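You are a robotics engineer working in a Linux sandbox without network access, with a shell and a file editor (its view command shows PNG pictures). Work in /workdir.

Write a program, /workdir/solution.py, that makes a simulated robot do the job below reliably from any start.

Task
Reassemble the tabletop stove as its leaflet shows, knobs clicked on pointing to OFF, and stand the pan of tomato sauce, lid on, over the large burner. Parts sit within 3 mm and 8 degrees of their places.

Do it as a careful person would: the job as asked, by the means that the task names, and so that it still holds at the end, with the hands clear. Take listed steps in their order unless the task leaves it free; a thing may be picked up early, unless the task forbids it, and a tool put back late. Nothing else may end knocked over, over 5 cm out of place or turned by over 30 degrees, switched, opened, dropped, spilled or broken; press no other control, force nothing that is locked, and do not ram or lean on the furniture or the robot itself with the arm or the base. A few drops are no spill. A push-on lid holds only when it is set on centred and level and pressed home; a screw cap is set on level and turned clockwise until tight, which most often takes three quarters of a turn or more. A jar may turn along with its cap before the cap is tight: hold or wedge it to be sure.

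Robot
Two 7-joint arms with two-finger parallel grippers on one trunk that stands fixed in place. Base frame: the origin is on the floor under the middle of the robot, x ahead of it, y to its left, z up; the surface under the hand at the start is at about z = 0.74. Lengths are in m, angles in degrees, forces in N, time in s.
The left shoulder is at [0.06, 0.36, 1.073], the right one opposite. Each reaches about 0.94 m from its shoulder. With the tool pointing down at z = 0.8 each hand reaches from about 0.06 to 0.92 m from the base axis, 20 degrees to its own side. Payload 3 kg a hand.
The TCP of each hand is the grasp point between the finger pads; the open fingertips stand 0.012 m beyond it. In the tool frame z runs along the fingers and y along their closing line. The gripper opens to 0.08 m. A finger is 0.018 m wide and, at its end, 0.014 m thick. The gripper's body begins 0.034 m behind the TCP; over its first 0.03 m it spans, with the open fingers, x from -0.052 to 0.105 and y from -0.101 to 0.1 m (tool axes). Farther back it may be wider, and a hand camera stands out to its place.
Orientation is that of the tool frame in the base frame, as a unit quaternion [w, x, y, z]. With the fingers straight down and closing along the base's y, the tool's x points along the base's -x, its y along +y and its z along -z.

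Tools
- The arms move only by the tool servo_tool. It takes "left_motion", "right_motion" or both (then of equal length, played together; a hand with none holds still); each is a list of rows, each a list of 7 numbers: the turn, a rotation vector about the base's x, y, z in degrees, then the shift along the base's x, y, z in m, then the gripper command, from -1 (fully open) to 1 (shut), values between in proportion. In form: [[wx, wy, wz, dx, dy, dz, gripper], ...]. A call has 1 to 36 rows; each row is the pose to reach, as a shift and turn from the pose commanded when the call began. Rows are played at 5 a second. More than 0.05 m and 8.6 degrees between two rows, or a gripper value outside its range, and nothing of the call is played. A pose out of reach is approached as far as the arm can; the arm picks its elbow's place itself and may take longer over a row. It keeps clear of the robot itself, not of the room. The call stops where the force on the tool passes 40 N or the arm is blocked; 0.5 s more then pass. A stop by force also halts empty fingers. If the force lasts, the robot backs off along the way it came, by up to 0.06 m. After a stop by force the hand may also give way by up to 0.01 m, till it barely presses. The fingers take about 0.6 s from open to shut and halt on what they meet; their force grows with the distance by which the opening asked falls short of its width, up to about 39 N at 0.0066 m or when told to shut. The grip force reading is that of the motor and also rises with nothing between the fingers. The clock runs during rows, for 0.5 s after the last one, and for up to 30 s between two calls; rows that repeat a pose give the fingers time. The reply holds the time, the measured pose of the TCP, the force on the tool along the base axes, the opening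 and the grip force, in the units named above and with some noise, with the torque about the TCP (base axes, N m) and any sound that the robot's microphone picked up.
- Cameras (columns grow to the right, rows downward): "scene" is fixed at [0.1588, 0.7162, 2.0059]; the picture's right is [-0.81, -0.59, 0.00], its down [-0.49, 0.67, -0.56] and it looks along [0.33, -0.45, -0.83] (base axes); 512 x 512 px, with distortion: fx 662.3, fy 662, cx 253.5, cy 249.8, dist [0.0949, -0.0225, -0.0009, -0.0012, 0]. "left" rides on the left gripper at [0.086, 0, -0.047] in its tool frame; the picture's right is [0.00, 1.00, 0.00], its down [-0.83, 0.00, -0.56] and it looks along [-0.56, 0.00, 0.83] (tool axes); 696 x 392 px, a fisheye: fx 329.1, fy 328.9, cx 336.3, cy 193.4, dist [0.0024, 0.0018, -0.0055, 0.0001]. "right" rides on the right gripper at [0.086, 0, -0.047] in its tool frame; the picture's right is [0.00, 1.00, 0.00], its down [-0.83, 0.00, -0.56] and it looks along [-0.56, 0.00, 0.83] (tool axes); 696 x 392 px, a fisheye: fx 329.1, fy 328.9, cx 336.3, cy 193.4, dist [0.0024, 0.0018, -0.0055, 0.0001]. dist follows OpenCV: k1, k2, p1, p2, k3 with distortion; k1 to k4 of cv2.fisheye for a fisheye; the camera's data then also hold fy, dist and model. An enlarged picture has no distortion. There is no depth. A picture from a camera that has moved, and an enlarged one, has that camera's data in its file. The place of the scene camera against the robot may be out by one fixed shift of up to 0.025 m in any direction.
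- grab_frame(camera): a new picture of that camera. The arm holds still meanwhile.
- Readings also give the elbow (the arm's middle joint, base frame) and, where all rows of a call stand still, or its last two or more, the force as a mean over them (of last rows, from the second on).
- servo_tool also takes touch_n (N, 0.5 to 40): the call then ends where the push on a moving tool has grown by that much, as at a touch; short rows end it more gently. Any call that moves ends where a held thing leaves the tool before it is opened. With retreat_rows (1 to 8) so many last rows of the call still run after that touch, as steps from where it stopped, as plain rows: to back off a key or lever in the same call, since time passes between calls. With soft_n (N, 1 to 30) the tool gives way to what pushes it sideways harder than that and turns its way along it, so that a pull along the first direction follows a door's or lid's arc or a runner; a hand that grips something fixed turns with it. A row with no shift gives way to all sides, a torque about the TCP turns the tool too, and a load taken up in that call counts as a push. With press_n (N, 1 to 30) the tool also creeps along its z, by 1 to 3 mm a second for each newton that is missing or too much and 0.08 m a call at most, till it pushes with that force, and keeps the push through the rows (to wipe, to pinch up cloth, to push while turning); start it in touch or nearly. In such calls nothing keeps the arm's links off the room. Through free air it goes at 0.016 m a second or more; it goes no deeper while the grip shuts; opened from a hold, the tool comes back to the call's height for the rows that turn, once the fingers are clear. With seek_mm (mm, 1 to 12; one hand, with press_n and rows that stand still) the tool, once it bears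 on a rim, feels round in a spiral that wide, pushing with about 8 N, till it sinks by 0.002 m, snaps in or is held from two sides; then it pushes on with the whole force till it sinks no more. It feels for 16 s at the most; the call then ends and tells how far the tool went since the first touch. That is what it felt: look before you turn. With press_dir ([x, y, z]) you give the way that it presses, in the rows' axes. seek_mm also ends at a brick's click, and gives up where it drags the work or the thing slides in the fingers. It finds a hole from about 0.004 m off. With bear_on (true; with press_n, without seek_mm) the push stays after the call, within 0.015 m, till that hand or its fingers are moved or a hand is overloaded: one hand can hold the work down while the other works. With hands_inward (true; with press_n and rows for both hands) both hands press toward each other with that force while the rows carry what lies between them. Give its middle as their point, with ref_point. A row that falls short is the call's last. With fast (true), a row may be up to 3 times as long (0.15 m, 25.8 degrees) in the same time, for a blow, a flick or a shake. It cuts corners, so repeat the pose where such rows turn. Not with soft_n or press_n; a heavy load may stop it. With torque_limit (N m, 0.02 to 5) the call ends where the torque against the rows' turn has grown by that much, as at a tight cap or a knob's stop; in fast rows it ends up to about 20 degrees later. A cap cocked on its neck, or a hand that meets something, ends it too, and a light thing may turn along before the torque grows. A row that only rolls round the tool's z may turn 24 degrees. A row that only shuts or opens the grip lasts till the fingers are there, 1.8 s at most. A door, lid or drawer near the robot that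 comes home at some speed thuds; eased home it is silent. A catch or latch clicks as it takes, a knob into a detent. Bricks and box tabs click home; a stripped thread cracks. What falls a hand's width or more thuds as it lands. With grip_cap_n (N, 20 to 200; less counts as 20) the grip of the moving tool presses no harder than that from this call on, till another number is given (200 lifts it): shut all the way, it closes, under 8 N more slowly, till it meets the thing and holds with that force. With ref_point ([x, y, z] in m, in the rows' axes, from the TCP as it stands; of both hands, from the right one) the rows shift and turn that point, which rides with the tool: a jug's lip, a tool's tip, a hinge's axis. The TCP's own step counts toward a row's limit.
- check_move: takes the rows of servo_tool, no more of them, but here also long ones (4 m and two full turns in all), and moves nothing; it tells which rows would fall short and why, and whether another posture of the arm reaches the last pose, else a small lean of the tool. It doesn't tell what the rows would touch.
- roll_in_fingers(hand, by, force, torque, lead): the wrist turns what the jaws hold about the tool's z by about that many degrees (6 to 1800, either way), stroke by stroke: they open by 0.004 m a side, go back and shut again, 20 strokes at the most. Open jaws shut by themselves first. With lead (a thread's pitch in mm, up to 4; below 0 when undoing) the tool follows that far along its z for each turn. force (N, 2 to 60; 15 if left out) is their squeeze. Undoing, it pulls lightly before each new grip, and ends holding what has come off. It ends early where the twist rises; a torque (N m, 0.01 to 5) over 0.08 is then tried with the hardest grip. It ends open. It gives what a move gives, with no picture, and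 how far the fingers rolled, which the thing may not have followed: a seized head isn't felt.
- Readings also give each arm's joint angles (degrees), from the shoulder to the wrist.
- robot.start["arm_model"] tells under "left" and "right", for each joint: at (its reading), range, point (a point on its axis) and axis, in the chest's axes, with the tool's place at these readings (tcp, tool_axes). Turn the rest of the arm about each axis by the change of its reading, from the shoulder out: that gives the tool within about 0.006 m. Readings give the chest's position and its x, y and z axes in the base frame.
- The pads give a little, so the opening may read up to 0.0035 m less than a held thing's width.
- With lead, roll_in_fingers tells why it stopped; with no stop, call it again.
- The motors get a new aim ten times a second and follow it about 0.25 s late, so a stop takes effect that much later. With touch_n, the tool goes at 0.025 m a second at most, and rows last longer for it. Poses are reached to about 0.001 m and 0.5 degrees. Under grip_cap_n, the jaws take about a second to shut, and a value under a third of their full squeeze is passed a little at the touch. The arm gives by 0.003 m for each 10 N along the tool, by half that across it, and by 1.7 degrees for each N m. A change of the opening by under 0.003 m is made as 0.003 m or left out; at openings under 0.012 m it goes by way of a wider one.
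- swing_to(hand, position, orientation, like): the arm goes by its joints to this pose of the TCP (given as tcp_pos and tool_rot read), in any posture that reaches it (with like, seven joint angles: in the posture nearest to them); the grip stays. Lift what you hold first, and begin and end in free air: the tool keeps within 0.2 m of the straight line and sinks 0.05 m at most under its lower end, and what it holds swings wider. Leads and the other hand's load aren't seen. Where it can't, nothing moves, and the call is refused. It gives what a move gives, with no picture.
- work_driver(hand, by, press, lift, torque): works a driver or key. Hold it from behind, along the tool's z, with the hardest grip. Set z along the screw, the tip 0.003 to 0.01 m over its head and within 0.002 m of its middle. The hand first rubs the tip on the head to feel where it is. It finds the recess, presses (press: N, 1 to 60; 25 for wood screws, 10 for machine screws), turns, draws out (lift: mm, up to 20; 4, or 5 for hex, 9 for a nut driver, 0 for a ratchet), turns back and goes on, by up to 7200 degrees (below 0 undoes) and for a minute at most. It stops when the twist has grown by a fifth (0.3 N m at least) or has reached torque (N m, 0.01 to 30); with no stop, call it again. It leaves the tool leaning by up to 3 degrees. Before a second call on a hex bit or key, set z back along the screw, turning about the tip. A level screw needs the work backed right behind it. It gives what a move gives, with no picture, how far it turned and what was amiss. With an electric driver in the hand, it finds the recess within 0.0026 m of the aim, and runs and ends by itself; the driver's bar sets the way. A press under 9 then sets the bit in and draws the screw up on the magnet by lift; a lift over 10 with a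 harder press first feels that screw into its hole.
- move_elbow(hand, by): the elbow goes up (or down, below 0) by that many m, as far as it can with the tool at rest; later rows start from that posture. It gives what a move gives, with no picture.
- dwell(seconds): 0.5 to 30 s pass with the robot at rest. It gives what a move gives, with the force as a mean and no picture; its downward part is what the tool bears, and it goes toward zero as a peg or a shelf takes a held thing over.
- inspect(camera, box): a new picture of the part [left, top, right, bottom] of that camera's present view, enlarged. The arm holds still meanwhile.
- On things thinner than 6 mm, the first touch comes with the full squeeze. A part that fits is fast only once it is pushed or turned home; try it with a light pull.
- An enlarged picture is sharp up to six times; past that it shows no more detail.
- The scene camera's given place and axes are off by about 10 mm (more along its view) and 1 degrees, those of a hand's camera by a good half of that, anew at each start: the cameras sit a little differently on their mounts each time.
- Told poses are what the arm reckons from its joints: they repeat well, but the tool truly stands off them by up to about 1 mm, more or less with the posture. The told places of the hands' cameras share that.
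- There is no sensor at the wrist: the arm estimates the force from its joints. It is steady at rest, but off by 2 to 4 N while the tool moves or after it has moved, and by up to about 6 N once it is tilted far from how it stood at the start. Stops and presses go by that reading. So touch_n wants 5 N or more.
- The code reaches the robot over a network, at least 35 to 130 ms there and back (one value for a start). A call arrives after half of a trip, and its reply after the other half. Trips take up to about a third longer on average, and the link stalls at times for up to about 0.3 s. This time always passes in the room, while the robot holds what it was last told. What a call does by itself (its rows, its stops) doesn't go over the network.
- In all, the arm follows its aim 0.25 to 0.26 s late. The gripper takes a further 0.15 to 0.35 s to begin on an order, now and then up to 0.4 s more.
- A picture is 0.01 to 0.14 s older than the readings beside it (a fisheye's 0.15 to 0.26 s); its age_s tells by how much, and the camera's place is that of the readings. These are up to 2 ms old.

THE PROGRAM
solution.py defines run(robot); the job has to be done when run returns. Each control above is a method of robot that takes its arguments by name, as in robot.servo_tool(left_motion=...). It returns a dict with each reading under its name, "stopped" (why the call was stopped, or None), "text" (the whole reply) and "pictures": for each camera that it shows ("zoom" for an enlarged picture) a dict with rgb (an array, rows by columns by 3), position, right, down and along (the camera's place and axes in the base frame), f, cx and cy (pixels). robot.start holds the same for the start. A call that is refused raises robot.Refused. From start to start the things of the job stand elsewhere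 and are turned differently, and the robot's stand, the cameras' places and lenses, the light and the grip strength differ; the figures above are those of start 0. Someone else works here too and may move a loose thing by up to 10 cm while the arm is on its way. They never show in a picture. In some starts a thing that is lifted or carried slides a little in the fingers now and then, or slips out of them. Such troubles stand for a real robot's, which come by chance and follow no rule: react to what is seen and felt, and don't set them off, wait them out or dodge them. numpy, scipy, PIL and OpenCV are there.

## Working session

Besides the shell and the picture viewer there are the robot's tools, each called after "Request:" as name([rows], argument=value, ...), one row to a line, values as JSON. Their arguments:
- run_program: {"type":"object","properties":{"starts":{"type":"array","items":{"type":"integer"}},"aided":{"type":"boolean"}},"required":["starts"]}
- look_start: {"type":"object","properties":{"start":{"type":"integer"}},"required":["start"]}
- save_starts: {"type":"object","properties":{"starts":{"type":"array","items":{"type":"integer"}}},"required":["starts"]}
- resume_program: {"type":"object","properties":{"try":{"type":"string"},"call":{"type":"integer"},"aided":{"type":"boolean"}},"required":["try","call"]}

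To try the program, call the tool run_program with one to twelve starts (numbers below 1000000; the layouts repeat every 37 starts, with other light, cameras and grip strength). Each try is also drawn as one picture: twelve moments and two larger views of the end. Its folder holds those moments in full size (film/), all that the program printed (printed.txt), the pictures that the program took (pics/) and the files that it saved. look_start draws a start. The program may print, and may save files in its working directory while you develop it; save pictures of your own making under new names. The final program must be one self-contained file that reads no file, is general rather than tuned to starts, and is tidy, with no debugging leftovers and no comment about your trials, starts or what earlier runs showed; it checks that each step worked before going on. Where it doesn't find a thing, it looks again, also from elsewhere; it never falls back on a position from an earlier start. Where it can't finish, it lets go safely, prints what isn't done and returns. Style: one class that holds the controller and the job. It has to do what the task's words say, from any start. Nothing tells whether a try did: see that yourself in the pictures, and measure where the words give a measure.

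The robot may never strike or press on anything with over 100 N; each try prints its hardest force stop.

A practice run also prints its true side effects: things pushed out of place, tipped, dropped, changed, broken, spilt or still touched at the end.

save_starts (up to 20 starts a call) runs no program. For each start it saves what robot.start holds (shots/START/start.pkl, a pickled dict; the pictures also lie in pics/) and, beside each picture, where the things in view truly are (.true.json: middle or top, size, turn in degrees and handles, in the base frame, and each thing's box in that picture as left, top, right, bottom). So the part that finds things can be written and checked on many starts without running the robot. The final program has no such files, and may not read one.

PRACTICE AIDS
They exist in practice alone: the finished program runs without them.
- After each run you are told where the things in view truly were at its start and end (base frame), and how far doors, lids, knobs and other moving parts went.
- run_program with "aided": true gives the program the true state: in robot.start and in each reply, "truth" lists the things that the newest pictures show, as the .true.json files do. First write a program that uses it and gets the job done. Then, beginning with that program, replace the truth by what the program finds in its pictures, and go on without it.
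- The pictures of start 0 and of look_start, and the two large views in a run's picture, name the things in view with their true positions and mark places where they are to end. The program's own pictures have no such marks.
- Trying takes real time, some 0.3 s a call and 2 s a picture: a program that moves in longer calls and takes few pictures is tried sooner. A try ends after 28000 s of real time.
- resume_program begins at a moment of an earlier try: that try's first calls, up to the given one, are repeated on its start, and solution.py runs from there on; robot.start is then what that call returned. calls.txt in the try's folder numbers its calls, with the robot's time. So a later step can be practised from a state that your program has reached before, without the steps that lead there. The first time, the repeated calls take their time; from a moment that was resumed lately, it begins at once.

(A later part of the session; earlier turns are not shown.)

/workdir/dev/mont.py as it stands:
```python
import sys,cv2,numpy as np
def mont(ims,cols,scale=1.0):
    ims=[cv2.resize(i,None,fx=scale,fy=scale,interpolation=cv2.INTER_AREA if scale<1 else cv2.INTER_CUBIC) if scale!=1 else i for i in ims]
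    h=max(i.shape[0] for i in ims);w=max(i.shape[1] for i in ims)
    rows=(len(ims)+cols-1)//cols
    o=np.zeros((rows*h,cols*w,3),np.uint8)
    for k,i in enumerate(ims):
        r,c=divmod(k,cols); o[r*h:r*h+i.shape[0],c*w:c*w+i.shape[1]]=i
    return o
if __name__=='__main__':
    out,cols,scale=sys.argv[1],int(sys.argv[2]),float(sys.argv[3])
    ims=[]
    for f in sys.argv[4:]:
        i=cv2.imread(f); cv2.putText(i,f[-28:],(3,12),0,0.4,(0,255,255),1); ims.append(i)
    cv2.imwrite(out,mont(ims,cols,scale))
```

View /workdir/view/a.png

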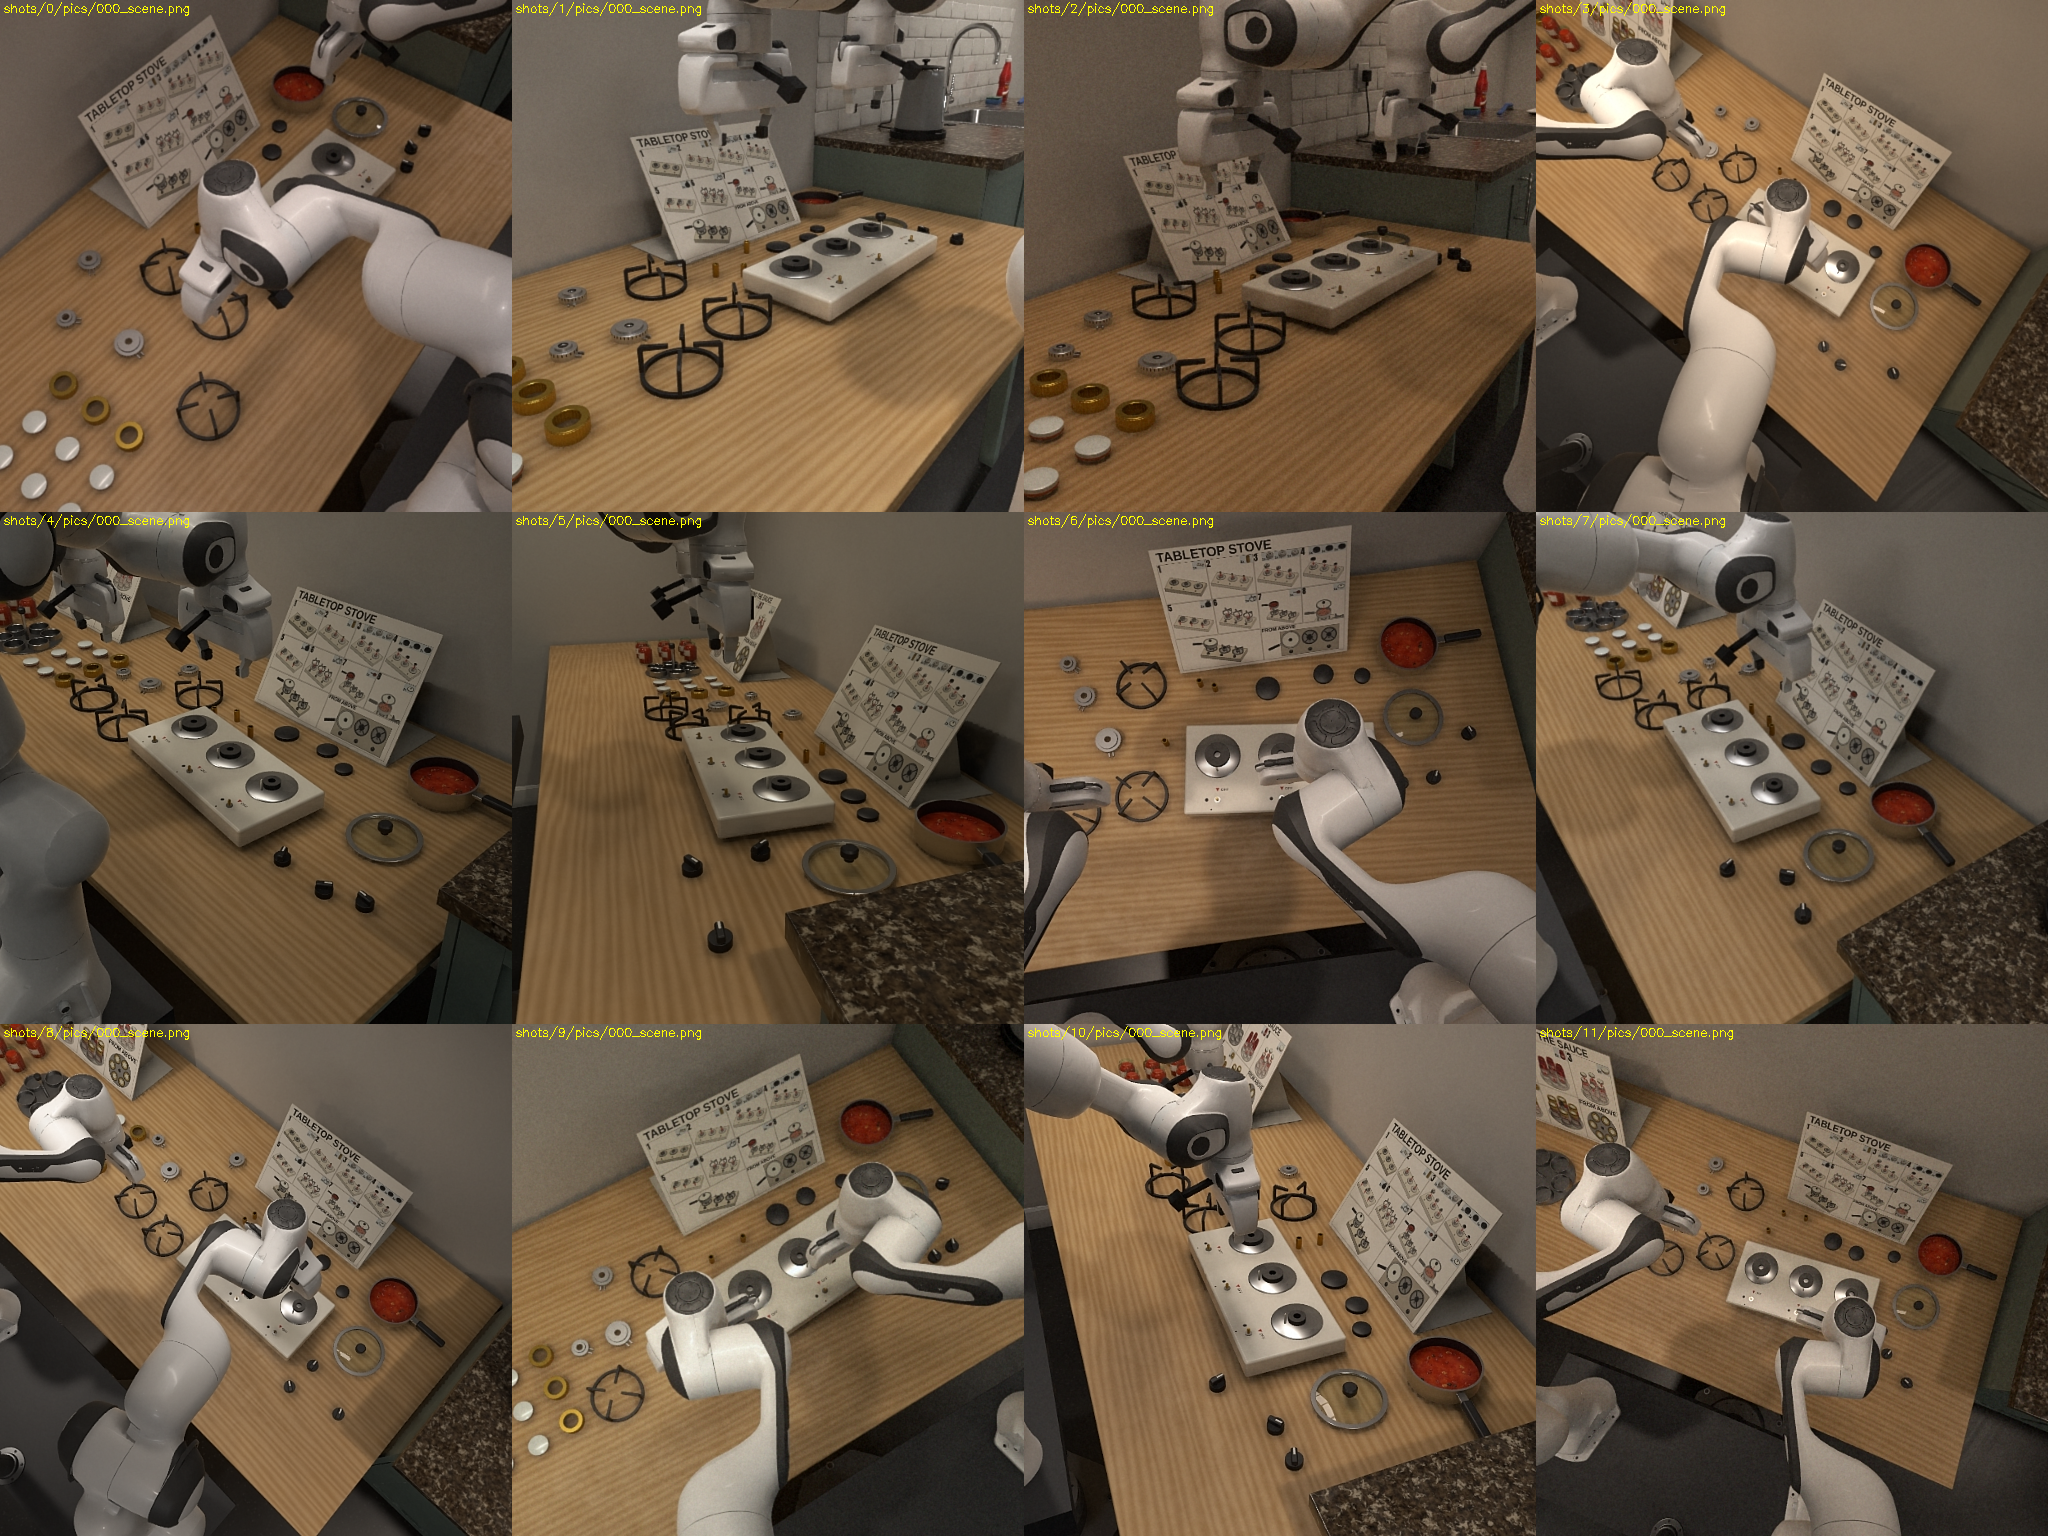

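```bash
cd /workdir; cat > dev/base.py <<'E'
import numpy as np, cv2, pickle, time
from scipy.spatial.transform import Rotation as Rot
def down(yaw=0.,pitch=0.,roll=0.):
    R0=np.diag([-1.,1,-1])
    return Rot.from_euler('z',yaw,degrees=True).as_matrix()@Rot.from_euler('y',pitch,degrees=True).as_matrix()@Rot.from_euler('x',roll,degrees=True).as_matrix()@R0
class B:
    def __init__(s,robot):
        s.r=robot; s.st=dict(robot.start); s.g={'left':-1,'right':-1}; s.n=0
    def pose(s,h):
        q=s.st[h+'_tool_rot']; return np.array(s.st[h+'_tcp_pos']),Rot.from_quat([q[1],q[2],q[3],q[0]]).as_matrix()
    def upd(s,r):
        for k,v in r.items(): s.st[k]=v
        return r
    def move(s,h,p=None,R=None,g=None,step=0.045,hold=0,**kw):
        p0,R0=s.pose(h)
        p=p0 if p is None else np.array(p,float); R=R0 if R is None else R
        if g is not None: s.g[h]=g
        w=Rot.from_matrix(R@R0.T).as_rotvec(degrees=True); d=p-p0
        n=int(max(1,np.ceil(np.linalg.norm(d)/step),np.ceil(np.linalg.norm(w)/8)))
        rows=[[*(w*k/n),*(d*k/n),s.g[h]] for k in range(1,n+1)]
        rows+= [rows[-1]]*hold
        rows=[[float(x) for x in r] for r in rows]
        r=s.upd(s.r.servo_tool(**{h+'_motion':rows},**kw))
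        if r['stopped']: print('STOP',r['stopped'])
        return r
    def save(s,name,r):
        pickle.dump(r,open(name+'.pkl','wb'))
        for c,p in r.get('pictures',{}).items():
            cv2.imwrite(f'{name}_{c}.png',p['rgb'][...,::-1])
E
cat dev/base.py > solution.py; cat >> solution.py <<'E'
def run(robot):
    b=B(robot)
    print([t['name'] for t in robot.start.get('truth',[])])
    r=b.move('right',[0.70,-0.12,1.02],down(0,-35)); print(r['text']); print(r.keys(), r['pictures'].keys())
    r=robot.grab_frame(camera='right'); b.save('leaf',r); print(r['text'])
    for k,box in enumerate([[180,60,520,330],[180,60,350,200],[340,60,520,200],[180,190,350,330],[340,190,520,330]]):
        r=robot.inspect(camera='right',box=box); b.save(f'leafz{k}',r); print(r['text']); print({a:(v.shape if a=='rgb' else v) for a,v in r['pictures']['zoom'].items()})
    r=b.move('right',[0.60,-0.12,0.98],down(0,20)); 
    r=robot.grab_frame(camera='right'); b.save('stove',r); print(r.get('truth'))
    r=b.move('right',[0.50,-0.42,0.95],down(0,20)); 
    r=robot.grab_frame(camera='right'); b.save('knobs',r); print(r.get('truth'))
E
```

```text
(no output)
```

Request:
run_program(starts=[0], aided=true)

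```text
start 0: the program ran to its end; ended at 7 s after 11 calls; force stops 0; side effects: none; picture: runs/003_start0/film.png
truly, at the start (base frame, m): tabletop stove middle [0.613, -0.115, 0.779], turned -94.0 degrees; mixer tube middle [0.781, 0.072, 0.755], turned -96.0 degrees; large burner crown middle [0.707, 0.379, 0.749], turned -98.0 degrees; large flame cap middle [0.804, -0.128, 0.745], turned -94.0 degrees; pan stand middle [0.607, 0.212, 0.766], turned -79.0 degrees; mixer tube middle [0.803, -0.055, 0.755], turned -60.0 degrees; medium burner crown middle [0.914, 0.283, 0.749], turned -129.0 degrees; medium flame cap middle [0.785, -0.228, 0.745], turned -79.0 degrees; pan stand middle [0.762, 0.194, 0.766], turned -84.0 degrees; mixer tube middle [0.788, 0.001, 0.755], turned -116.0 degrees; small burner crown middle [0.85, 0.411, 0.749], turned -57.0 degrees; small flame cap middle [0.821, -0.312, 0.745], turned -98.0 degrees; pan stand middle [0.495, 0.39, 0.766], turned -82.0 degrees; small sauce pan middle [0.841, -0.489, 0.762], turned -96.0 degrees; pan lid middle [0.671, -0.462, 0.759], turned -91.0 degrees; control knob middle [0.49, -0.383, 0.752], turned -80.0 degrees
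truly, at the end (base frame, m): tabletop stove middle [0.613, -0.115, 0.779], turned -94.0 degrees; mixer tube middle [0.781, 0.072, 0.755], turned -96.0 degrees; large burner crown middle [0.707, 0.379, 0.749], turned -98.0 degrees; large flame cap middle [0.804, -0.128, 0.745], turned -94.0 degrees; pan stand middle [0.607, 0.212, 0.766], turned -79.0 degrees; mixer tube middle [0.803, -0.055, 0.755], turned -60.0 degrees; medium burner crown middle [0.914, 0.283, 0.749], turned -129.0 degrees; medium flame cap middle [0.785, -0.228, 0.745], turned -79.0 degrees; pan stand middle [0.762, 0.194, 0.766], turned -84.0 degrees; mixer tube middle [0.788, 0.001, 0.755], turned -116.0 degrees; small burner crown middle [0.85, 0.411, 0.749], turned -57.0 degrees; small flame cap middle [0.821, -0.312, 0.745], turned -98.0 degrees; pan stand middle [0.495, 0.39, 0.766], turned -82.0 degrees; small sauce pan middle [0.841, -0.489, 0.762], turned -96.0 degrees; pan lid middle [0.671, -0.462, 0.759], turned -91.0 degrees; control knob middle [0.49, -0.383, 0.752], turned -80.0 degrees
aw': -91.0, 'tilt': 0, 'foot_top_z': [0.74, 0.779]}, {'name': 'control knob', 'centre': [0.49, -0.383, 0.752], 'size': [0.032, 0.032, 0.025], 'yaw': -80.0, 'tilt': 0, 'foot_top_z': [0.74, 0.765]}]
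[{'name': 'tabletop stove', 'centre': [0.613, -0.115, 0.779], 'size': [0.44, 0.21, 0.079], 'yaw': -94.0, 'tilt': 0, 'foot_top_z': [0.74, 0.819]}, {'name': 'mixer tube', 'centre': [0.781, 0.072, 0.755], 'size': [0.014, 0.014, 0.03], 'yaw': -96.0, 'tilt': 0, 'foot_top_z': [0.74, 0.77]}, {'name': 'large burner crown', 'centre': [0.707, 0.379, 0.749], 'size': [0.06, 0.069, 0.019], 'yaw': -98.0, 'tilt': 0, 'foot_top_z': [0.74, 0.759]}, {'name': 'large flame cap', 'centre': [0.804, -0.128, 0.745], 'size': [0.06, 0.06, 0.01], 'yaw': -94.0, 'tilt': 0, 'foot_top_z': [0.74, 0.75]}, {'name': 'pan stand', 'centre': [0.607, 0.212, 0.766], 'size': [0.121, 0.121, 0.052], 'yaw': -79.0, 'tilt': 0, 'foot_top_z': [0.74, 0.792]}, {'name': 'mixer tube', 'centre': [0.803, -0.055, 0.755], 'size': [0.014, 0.014, 0.03], 'yaw': -60.0, 'tilt': 0, 'foot_top_z': [0.74, 0.77]}, {'name': 'medium burner crown', 'centre': [0.914, 0.283, 0.749], 'size': [0.05, 0.059, 0.019], 'yaw': -129.0, 'tilt': 0, 'foot_top_z': [0.74, 0.759]}, {'name': 'medium flame cap', 'centre': [0.785, -0.228, 0.745], 'size': [0.05, 0.05, 0.01], 'yaw': -79.0, 'tilt': 0, 'foot_top_z': [0.74, 0.75]}, {'name': 'pan stand', 'centre': [0.762, 0.194, 0.766], 'size': [0.121, 0.121, 0.052], 'yaw': -84.0, 'tilt': 0, 'foot_top_z': [0.74, 0.792]}, {'name': 'mixer tube', 'centre': [0.788, 0.001, 0.755], 'size': [0.014, 0.014, 0.03], 'yaw': -116.0, 'tilt': 0, 'foot_top_z': [0.74, 0.77]}, {'name': 'small burner crown', 'centre': [0.85, 0.411, 0.749], 'size': [0.04, 0.049, 0.019], 'yaw': -57.0, 'tilt': 0, 'foot_top_z': [0.74, 0.759]}, {'name': 'small flame cap', 'centre': [0.821, -0.312, 0.745], 'size': [0.04, 0.04, 0.01], 'yaw': -98.0, 'tilt': 0, 'foot_top_z': [0.74, 0.75]}, {'name': 'pan stand', 'centre': [0.495, 0.39, 0.766], 'size': [0.121,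 0.121, 0.052], 'yaw': -82.0, 'tilt': 0, 'foot_top_z': [0.74, 0.792]}, {'name': 'small sauce pan', 'centre': [0.841, -0.489, 0.762], 'size': [0.251, 0.142, 0.045], 'yaw': -96.0, 'tilt': 0, 'foot_top_z': [0.74, 0.785]}, {'name': 'pan lid', 'centre': [0.671, -0.462, 0.759], 'size': [0.144, 0.144, 0.039], 'yaw': -91.0, 'tilt': 0, 'foot_top_z': [0.74, 0.779]}, {'name': 'control knob', 'centre': [0.49, -0.383, 0.752], 'size': [0.032, 0.032, 0.025], 'yaw': -80.0, 'tilt': 0, 'foot_top_z': [0.74, 0.765]}]
```

```bash
cd /workdir; ls -R runs/003_start0; cut -c1-600 runs/003_start0/printed.txt | head -90; cat runs/003_start0/calls.txt
```

```text
runs/003_start0:
calls.txt
film
film.png
knobs.pkl
knobs_right.png
leaf.pkl
leaf_right.png
leafz0.pkl
leafz0_zoom.png
leafz1.pkl
leafz1_zoom.png
leafz2.pkl
leafz2_zoom.png
leafz3.pkl
leafz3_zoom.png
leafz4.pkl
leafz4_zoom.png
pics
printed.txt
solution.py
stove.pkl
stove_right.png

runs/003_start0/film:
00_0s.png
01_0s.png
02_0s.png
03_7s.png
04_7s.png
05_7s.png
06_7s.png
07_7s.png
08_7s.png
09_7s.png
10_7s.png
11_7s.png

runs/003_start0/pics:
000_left.json
000_left.png
000_right.json
000_right.png
000_scene.json
000_scene.png
002_right.json
002_right.png
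003_zoom.json
003_zoom.png
004_zoom.json
004_zoom.png
005_zoom.json
005_zoom.png
006_zoom.json
006_zoom.png
007_zoom.json
007_zoom.png
009_right.json
009_right.png
012_right.json
012_right.png
['tabletop stove', 'mixer tube', 'large burner crown', 'large flame cap', 'pan stand', 'mixer tube', 'medium burner crown', 'medium flame cap', 'pan stand', 'mixer tube', 'small burner crown', 'small flame cap', 'pan stand', 'small sauce pan', 'pan lid', 'control knob']
time_s: 1.7
left_tcp_pos: [0.5088, 0.2889, 1.0499]
left_tool_rot: [0.001, 0.0, 1.0, 0.001]
left_contact_force: [1.1, 0.8, 1.3]
left_moment: [-0.24, 0.16, -0.07]
left_finger_gap: 0.08
left_grip_force: 0.0
left_joint angles: [3.6, -14.7, 5.2, 138.1, 1.5, 56.5, 7.9]
left_elbow: [0.0589, 0.353, 1.4001]
right_tcp_pos: [0.6994, -0.1201, 1.0198]
right_tool_rot: [0.301, 0.001, 0.954, -0.002]
right_contact_force: [-3.0, 0.2, 1.7]
right_moment: [-0.08, 0.0, -0.06]
right_finger_gap: 0.08
right_grip_force: 0.0
right_joint angles: [20.8, 15.8, -1.2, 116.1, -37.5, 18.4, 52.6]
right_elbow: [0.2149, -0.303, 1.3553]
right joints allow a turn about the tool's z of: [130.0, -270.0]
chest position: [0.0, -0.0001, 1.073]
chest axes: [[1.0, 0.0001, -0.0001], [-0.0001, 1.0, -0.0001], [0.0001, 0.0001, 1.0]]
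dict_keys(['stopped', 'text', 'time_s', 'left_tcp_pos', 'left_tool_rot', 'left_contact_force', 'left_moment', 'left_finger_gap', 'left_grip_force', 'left_joint angles', 'left_elbow', 'right_tcp_pos', 'right_tool_rot', 'right_contact_force', 'right_moment', 'right_finger_gap', 'right_grip_force', 'right_joint angles', 'right_elbow', "right joints allow a turn about the tool's z of", 'chest position', 'chest axes', 'truth', 'pictures']) dict_keys([])
taken
1.74 times; it has an f, cx and cy of its own
{'position': array([ 0.6026, -0.1198,  1.0096]), 'right': array([ 0.0038,  1.    , -0.0034]), 'down': array([0.3545, 0.0018, 0.935 ]), 'along': array([ 0.935 , -0.0048, -0.3545]), 'f': 571.4, 'cx': 313.6, 'cy': 344.0, 'age_s': 0.168, 'rgb': (696, 696, 3)}
3.58 times; it has an f, cx and cy of its own
{'position': array([ 0.6028, -0.1196,  1.0093]), 'right': array([ 0.0038,  1.    , -0.0035]), 'down': array([0.3552, 0.002 , 0.9348]), 'along': array([ 0.9348, -0.0049, -0.3552]), 'f': 1176.6, 'cx': 643.8, 'cy': 609.9, 'age_s': 0.164, 'rgb': (696, 696, 3)}
3.23 times; it has an f, cx and cy of its own
{'position': array([ 0.6027, -0.1197,  1.0094]), 'right': array([ 0.0038,  1.    , -0.0034]), 'down': array([0.355 , 0.0019, 0.9349]), 'along': array([ 0.9349, -0.0048, -0.355 ]), 'f': 1061.9, 'cx': -12.0, 'cy': 593.1, 'age_s': 0.16, 'rgb': (696, 696, 3)}
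3.56 times; it has an f, cx and cy of its own
{'position': array([ 0.6028, -0.1197,  1.0093]), 'right': array([ 0.0037,  1.    , -0.0034]), 'down': array([0.355 , 0.0019, 0.9349]), 'along': array([ 0.9349, -0.0047, -0.355 ]), 'f': 1173.0, 'cx': 644.0, 'cy': 72.7, 'age_s': 0.17, 'rgb': (696, 696, 3)}
3.22 times; it has an f, cx and cy of its own
{'position': array([ 0.6027, -0.1197,  1.0094]), 'right': array([ 0.0036,  1.    , -0.0034]), 'down': array([0.3548, 0.002 , 0.9349]), 'along': array([ 0.9349, -0.0046, -0.3548]), 'f': 1058.3, 'cx': -12.0, 'cy': 90.6, 'age_s': 0.156, 'rgb': (696, 696, 3)}
[{'name': 'tabletop stove', 'centre': [0.613, -0.115, 0.779], 'size': [0.44, 0.21, 0.079], 'yaw': -94.0, 'tilt': 0, 'foot_top_z': [0.74, 0.819]}, {'name': 'mixer tube', 'centre': [0.781, 0.072, 0.755], 'size': [0.014, 0.014, 0.03], 'yaw': -96.0, 'tilt': 0, 'foot_top_z': [0.74, 0.77]}, {'name': 'large burner crown', 'centre': [0.707, 0.379, 0.749], 'size': [0.06, 0.069, 0.019], 'yaw': -98.0, 'tilt': 0, 'foot_top_z': [0.74, 0.759]}, {'name': 'large flame cap', 'centre': [0.804, -0.128, 0.745], 'size': [0.06, 0.06, 0.01], 'yaw': -94.0, 'tilt': 0, 'foot_top_z': [0.74, 0.75]}, {'name': 'pan stand',
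[{'name': 'tabletop stove', 'centre': [0.613, -0.115, 0.779], 'size': [0.44, 0.21, 0.079], 'yaw': -94.0, 'tilt': 0, 'foot_top_z': [0.74, 0.819]}, {'name': 'mixer tube', 'centre': [0.781, 0.072, 0.755], 'size': [0.014, 0.014, 0.03], 'yaw': -96.0, 'tilt': 0, 'foot_top_z': [0.74, 0.77]}, {'name': 'large burner crown', 'centre': [0.707, 0.379, 0.749], 'size': [0.06, 0.069, 0.019], 'yaw': -98.0, 'tilt': 0, 'foot_top_z': [0.74, 0.759]}, {'name': 'large flame cap', 'centre': [0.804, -0.128, 0.745], 'size': [0.06, 0.06, 0.01], 'yaw': -94.0, 'tilt': 0, 'foot_top_z': [0.74, 0.75]}, {'name': 'pan stand',
1 1.7 s servo_tool
2 1.8 s grab_frame
3 1.9 s inspect
4 2.0 s inspect
5 2.2 s inspect
6 2.3 s inspect
7 2.4 s inspect
8 4.7 s servo_tool
9 4.8 s grab_frame
10 7.0 s servo_tool
11 7.1 s grab_frame
```

View /workdir/runs/003_start0/film.png

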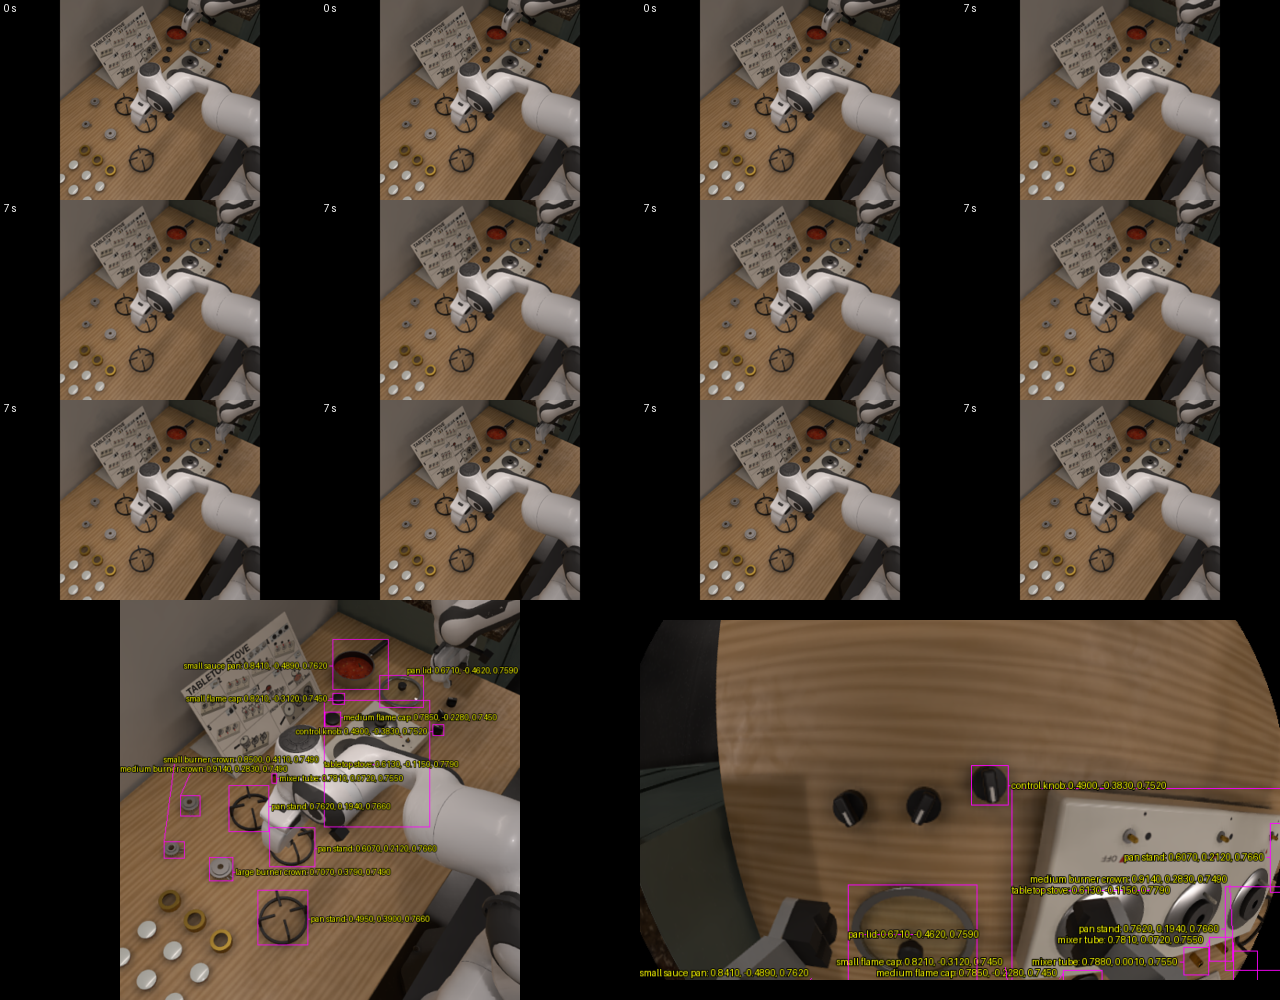

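```bash
cd /workdir; python3 - <<'E'
import cv2,sys
sys.path.insert(0,'dev')
from mont import mont
d='runs/003_start0/'
ims=[cv2.imread(d+f'leafz{k}_zoom.png')[::-1,::-1].copy() for k in [4,3,2,1]]
cv2.imwrite('view/a.png',mont(ims,2))
cv2.imwrite('view/b.png',mont([cv2.imread(d+'leaf_right.png')[::-1,::-1].copy(),cv2.imread(d+'stove_right.png')[::-1,::-1].copy()],1,1.6))
E
```

```text
(no output)
```

View /workdir/view/a.png

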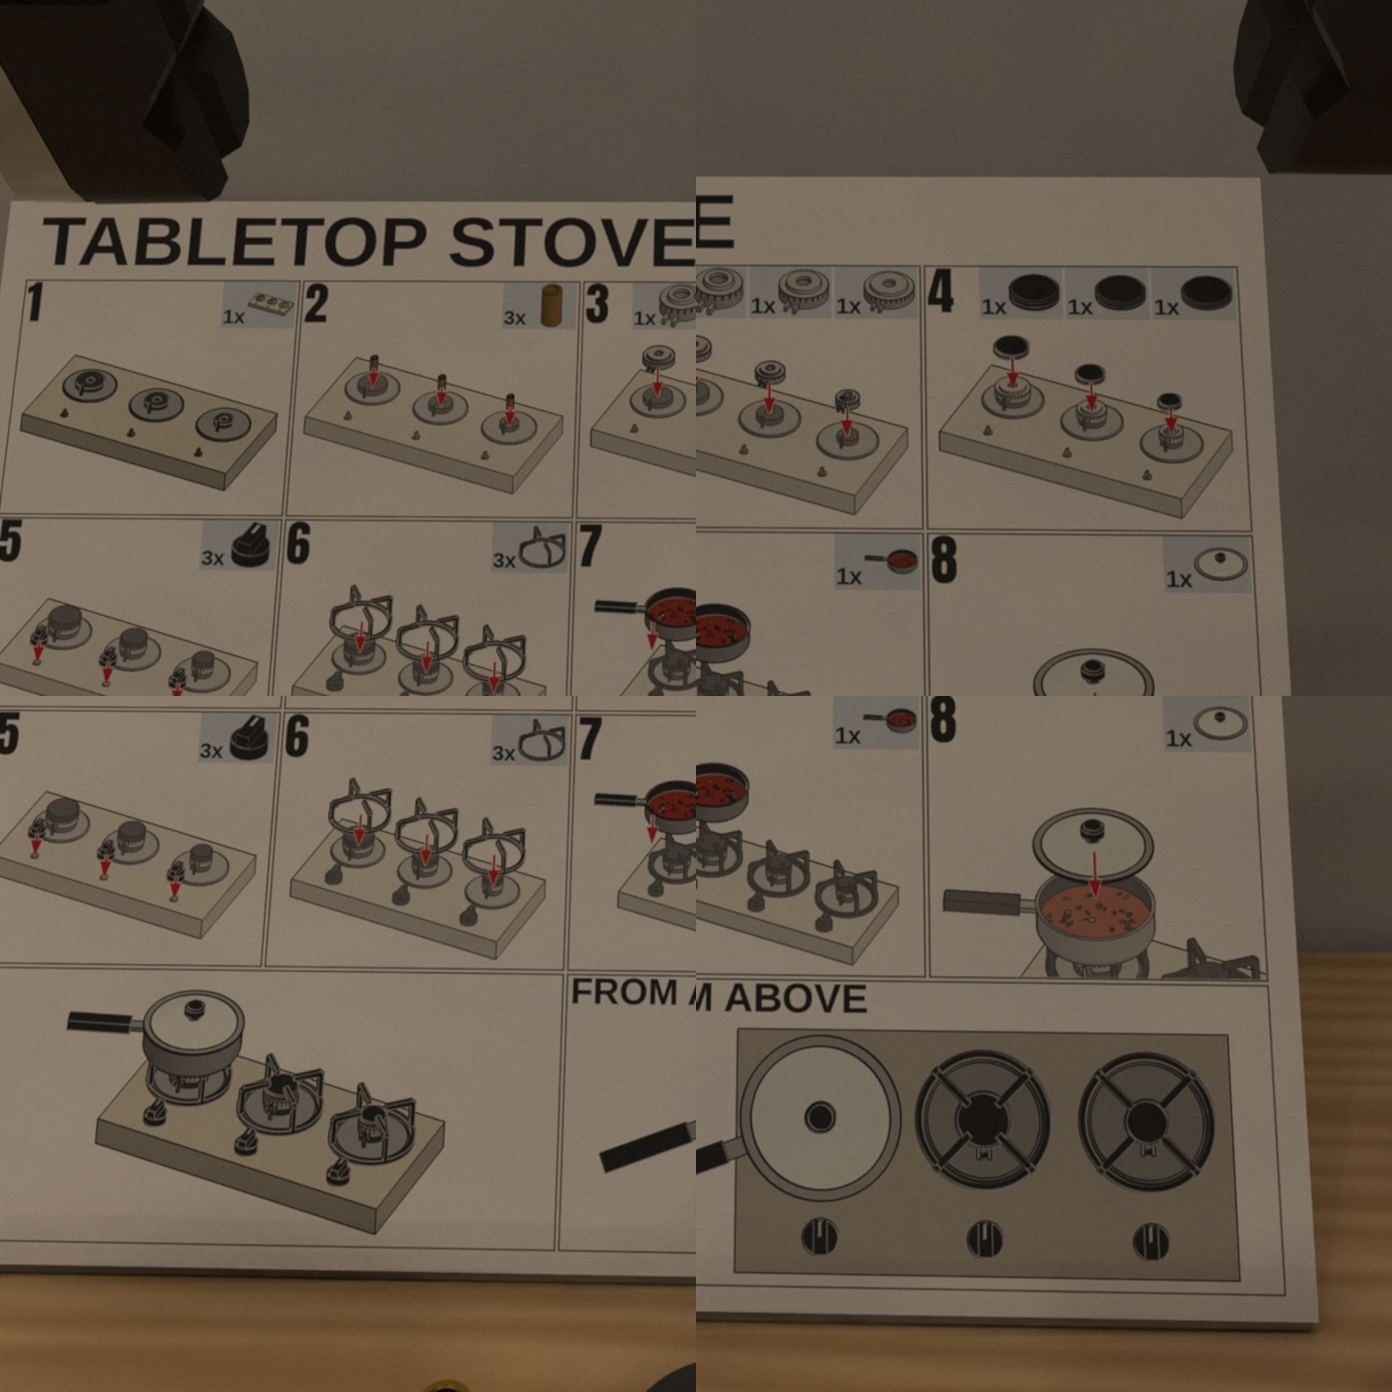

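View /workdir/view/b.png

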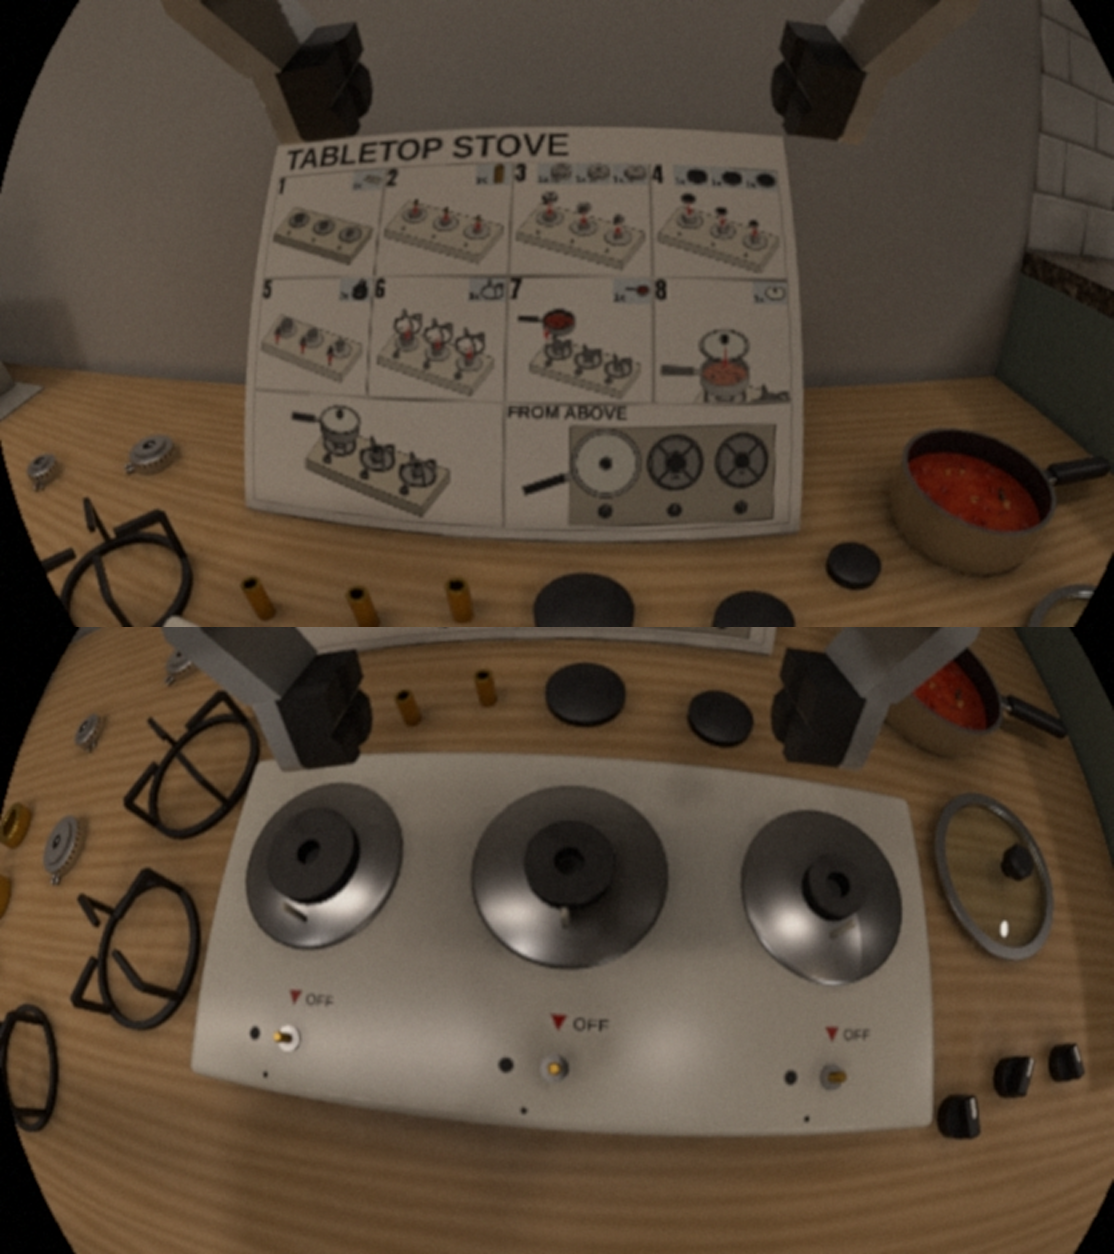

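```bash
cd /workdir; python3 - <<'E'
import json,glob,pickle,numpy as np,collections
A=collections.defaultdict(list)
for s in range(37):
    th={}
    for c in ['scene','left','right']:
        for t in json.load(open(f'/workdir/shots/{s}/pics/000_{c}.true.json'))['things']:
            th[(t['name'],tuple(t['centre']))]=t
    for t in th.values(): A[t['name']].append([*t['centre'],t['yaw'],t['tilt'],*t['size'],*t['foot_top_z']])
np.set_printoptions(suppress=True,linewidth=200)
for k,v in A.items():
    v=np.array(v); print(k,len(v)); print('  ',v.min(0)); print('  ',v.max(0))
for s in range(0,37,4):
    d=pickle.load(open(f'/workdir/shots/{s}/start.pkl','rb'))
    for h in ['left','right']:
        p=d['pictures'][h]; print(s,h,p['f'],p['fy'],p['cx'],p['cy'],p['dist'],p['rgb'].shape,p['position']-d[h+'_tcp_pos'],p['along'],d[h+'_tool_rot'])
E
python3 dev/mont.py view/a.png 4 0.72 $(for i in $(seq 1 24); do echo shots/$i/pics/000_right.png; done)
```

```text
tabletop stove 37
   [  0.586  -0.127   0.779 -97.      0.      0.44    0.21    0.079   0.74    0.819]
   [  0.65   -0.093   0.779 -82.      0.      0.44    0.21    0.079   0.74    0.819]
mixer tube 111
   [   0.689   -0.134    0.755 -128.       0.       0.014    0.014    0.03     0.74     0.77 ]
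   [  0.842   0.18    0.755 -54.      0.      0.014   0.014   0.03    0.74    0.77 ]
large burner crown 37
   [   0.617    0.251    0.749 -106.       0.       0.06     0.069    0.019    0.74     0.759]
   [  0.818   0.394   0.749 -33.      0.      0.06    0.069   0.019   0.74    0.759]
large flame cap 37
   [   0.769   -0.147    0.745 -118.       0.       0.06     0.06     0.01     0.74     0.75 ]
   [  0.825  -0.073   0.745 -58.      0.      0.06    0.06    0.01    0.74    0.75 ]
pan stand 111
   [   0.487    0.183    0.766 -122.       0.       0.121    0.121    0.052    0.74     0.792]
   [  0.873   0.409   0.766 -58.      0.      0.121   0.121   0.052   0.74    0.792]
medium burner crown 37
   [   0.735    0.205    0.749 -159.       0.       0.05     0.059    0.019    0.74     0.759]
   [  0.937   0.355   0.749 -86.      0.      0.05    0.059   0.019   0.74    0.759]
medium flame cap 37
   [   0.743   -0.253    0.745 -122.       0.       0.05     0.05     0.01     0.74     0.75 ]
   [  0.832  -0.15    0.745 -71.      0.      0.05    0.05    0.01    0.74    0.75 ]
small burner crown 37
   [  0.706   0.323   0.749 -63.      0.      0.04    0.049   0.019   0.74    0.759]
   [0.915 0.449 0.749 5.    0.    0.04  0.049 0.019 0.74  0.759]
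small flame cap 37
   [   0.749   -0.338    0.745 -127.       0.       0.04     0.04     0.01     0.74     0.75 ]
   [  0.832  -0.253   0.745 -59.      0.      0.04    0.04    0.01    0.74    0.75 ]
small sauce pan 37
   [   0.817   -0.523    0.762 -122.       0.       0.251    0.142    0.045    0.74     0.785]
   [  0.906  -0.479   0.763 -88.      0.      0.251   0.142   0.045   0.74    0.786]
pan lid 37
   [  0.671  -0.485   0.759 -98.      0.      0.144   0.144   0.039   0.74    0.779]
   [  0.699  -0.43    0.759 -83.      0.      0.144   0.144   0.039   0.74    0.779]
control knob 37
   [   0.423   -0.414    0.752 -113.       0.       0.032    0.032    0.025    0.74     0.765]
   [  0.566  -0.263   0.752 -39.      0.      0.032   0.032   0.025   0.74    0.765]
0 left 329.1 328.9 336.3 193.4 [ 0.0024  0.0018 -0.0055  0.0001] (392, 696, 3) [-0.0863 -0.001   0.0481] [ 0.5641 -0.0004 -0.8257] [0.001, 0.0, 1.0, 0.001]
0 right 329.1 328.9 336.3 193.4 [ 0.0024  0.0018 -0.0055  0.0001] (392, 696, 3) [-0.0859 -0.0002  0.0472] [ 0.5628 -0.0014 -0.8266] [0.0, 0.0, 1.0, 0.0]
4 left 329.1 328.9 336.3 193.4 [ 0.0024  0.0018 -0.0055  0.0001] (392, 696, 3) [-0.0868  0.0006  0.0481] [ 0.5635 -0.0004 -0.8261] [0.0, 0.001, 1.0, -0.001]
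4 right 329.1 328.9 336.3 193.4 [ 0.0024  0.0018 -0.0055  0.0001] (392, 696, 3) [-0.0857 -0.0001  0.0473] [ 0.5628  0.0011 -0.8265] [0.0, 0.0, 1.0, 0.0]
8 left 329.1 328.9 336.3 193.4 [ 0.0024  0.0018 -0.0055  0.0001] (392, 696, 3) [-0.087   0.0003  0.0479] [ 0.5621  0.0012 -0.8271] [0.0, 0.0, 1.0, 0.0]
8 right 329.1 328.9 336.3 193.4 [ 0.0024  0.0018 -0.0055  0.0001] (392, 696, 3) [-0.086   0.0004  0.0473] [ 0.5628  0.0015 -0.8267] [0.001, 0.001, 1.0, 0.001]
12 left 329.1 328.9 336.3 193.4 [ 0.0024  0.0018 -0.0055  0.0001] (392, 696, 3) [-0.0867  0.0002  0.0483] [ 0.5617  0.0001 -0.8273] [0.0, 0.0, 1.0, 0.0]
12 right 329.1 328.9 336.3 193.4 [ 0.0024  0.0018 -0.0055  0.0001] (392, 696, 3) [-0.0857 -0.0003  0.0473] [ 0.5616  0.0001 -0.8273] [0.0, 0.0, 1.0, 0.0]
16 left 329.1 328.9 336.3 193.4 [ 0.0024  0.0018 -0.0055  0.0001] (392, 696, 3) [-0.0867  0.0007  0.048 ] [ 0.5625 -0.0001 -0.8268] [0.0, 0.0, 1.0, 0.0]
16 right 329.1 328.9 336.3 193.4 [ 0.0024  0.0018 -0.0055  0.0001] (392, 696, 3) [-0.0862  0.      0.0473] [ 0.5624  0.0001 -0.8268] [0.0, 0.0, 1.0, 0.0]
20 left 329.1 328.9 336.3 193.4 [ 0.0024  0.0018 -0.0055  0.0001] (392, 696, 3) [-0.0845  0.0003  0.048 ] [ 0.5631 -0.0013 -0.8263] [0.001, 0.001, 1.0, 0.0]
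20 right 329.1 328.9 336.3 193.4 [ 0.0024  0.0018 -0.0055  0.0001] (392, 696, 3) [-0.0853  0.0002  0.0473] [ 0.5619 -0.0011 -0.8271] [0.0, 0.0, 1.0, 0.0]
24 left 329.1 328.9 336.3 193.4 [ 0.0024  0.0018 -0.0055  0.0001] (392, 696, 3) [-0.0853 -0.001   0.0481] [ 0.5614  0.0007 -0.8275] [0.0, 0.0, 1.0, 0.0]
24 right 329.1 328.9 336.3 193.4 [ 0.0024  0.0018 -0.0055  0.0001] (392, 696, 3) [-0.0855 -0.0001  0.0475] [ 0.5614  0.0001 -0.8276] [0.0, 0.001, 1.0, 0.0]
28 left 329.1 328.9 336.3 193.4 [ 0.0024  0.0018 -0.0055  0.0001] (392, 696, 3) [-0.0884 -0.0009  0.0467] [ 0.5642 -0.0021 -0.8256] [0.001, 0.001, 1.0, 0.001]
28 right 329.1 328.9 336.3 193.4 [ 0.0024  0.0018 -0.0055  0.0001] (392, 696, 3) [-0.0856 -0.0004  0.0472] [ 0.5629 -0.0026 -0.8265] [0.0, 0.001, 1.0, 0.0]
32 left 329.1 328.9 336.3 193.4 [ 0.0024  0.0018 -0.0055  0.0001] (392, 696, 3) [-0.0851 -0.0013  0.0483] [ 0.5617 -0.0026 -0.8273] [0.0, 0.0, 1.0, 0.0]
32 right 329.1 328.9 336.3 193.4 [ 0.0024  0.0018 -0.0055  0.0001] (392, 696, 3) [-0.0854 -0.0001  0.0473] [ 0.5624 -0.0019 -0.8269] [0.001, 0.001, 1.0, 0.001]
36 left 329.1 328.9 336.3 193.4 [ 0.0024  0.0018 -0.0055  0.0001] (392, 696, 3) [-0.0848 -0.0001  0.048 ] [ 0.5621 -0.0004 -0.827 ] [0.0, 0.0, 1.0, 0.0]
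36 right 329.1 328.9 336.3 193.4 [ 0.0024  0.0018 -0.0055  0.0001] (392, 696, 3) [-0.0861  0.0001  0.0469] [ 0.5625  0.0002 -0.8269] [0.0, 0.0, 1.0, 0.0]
```

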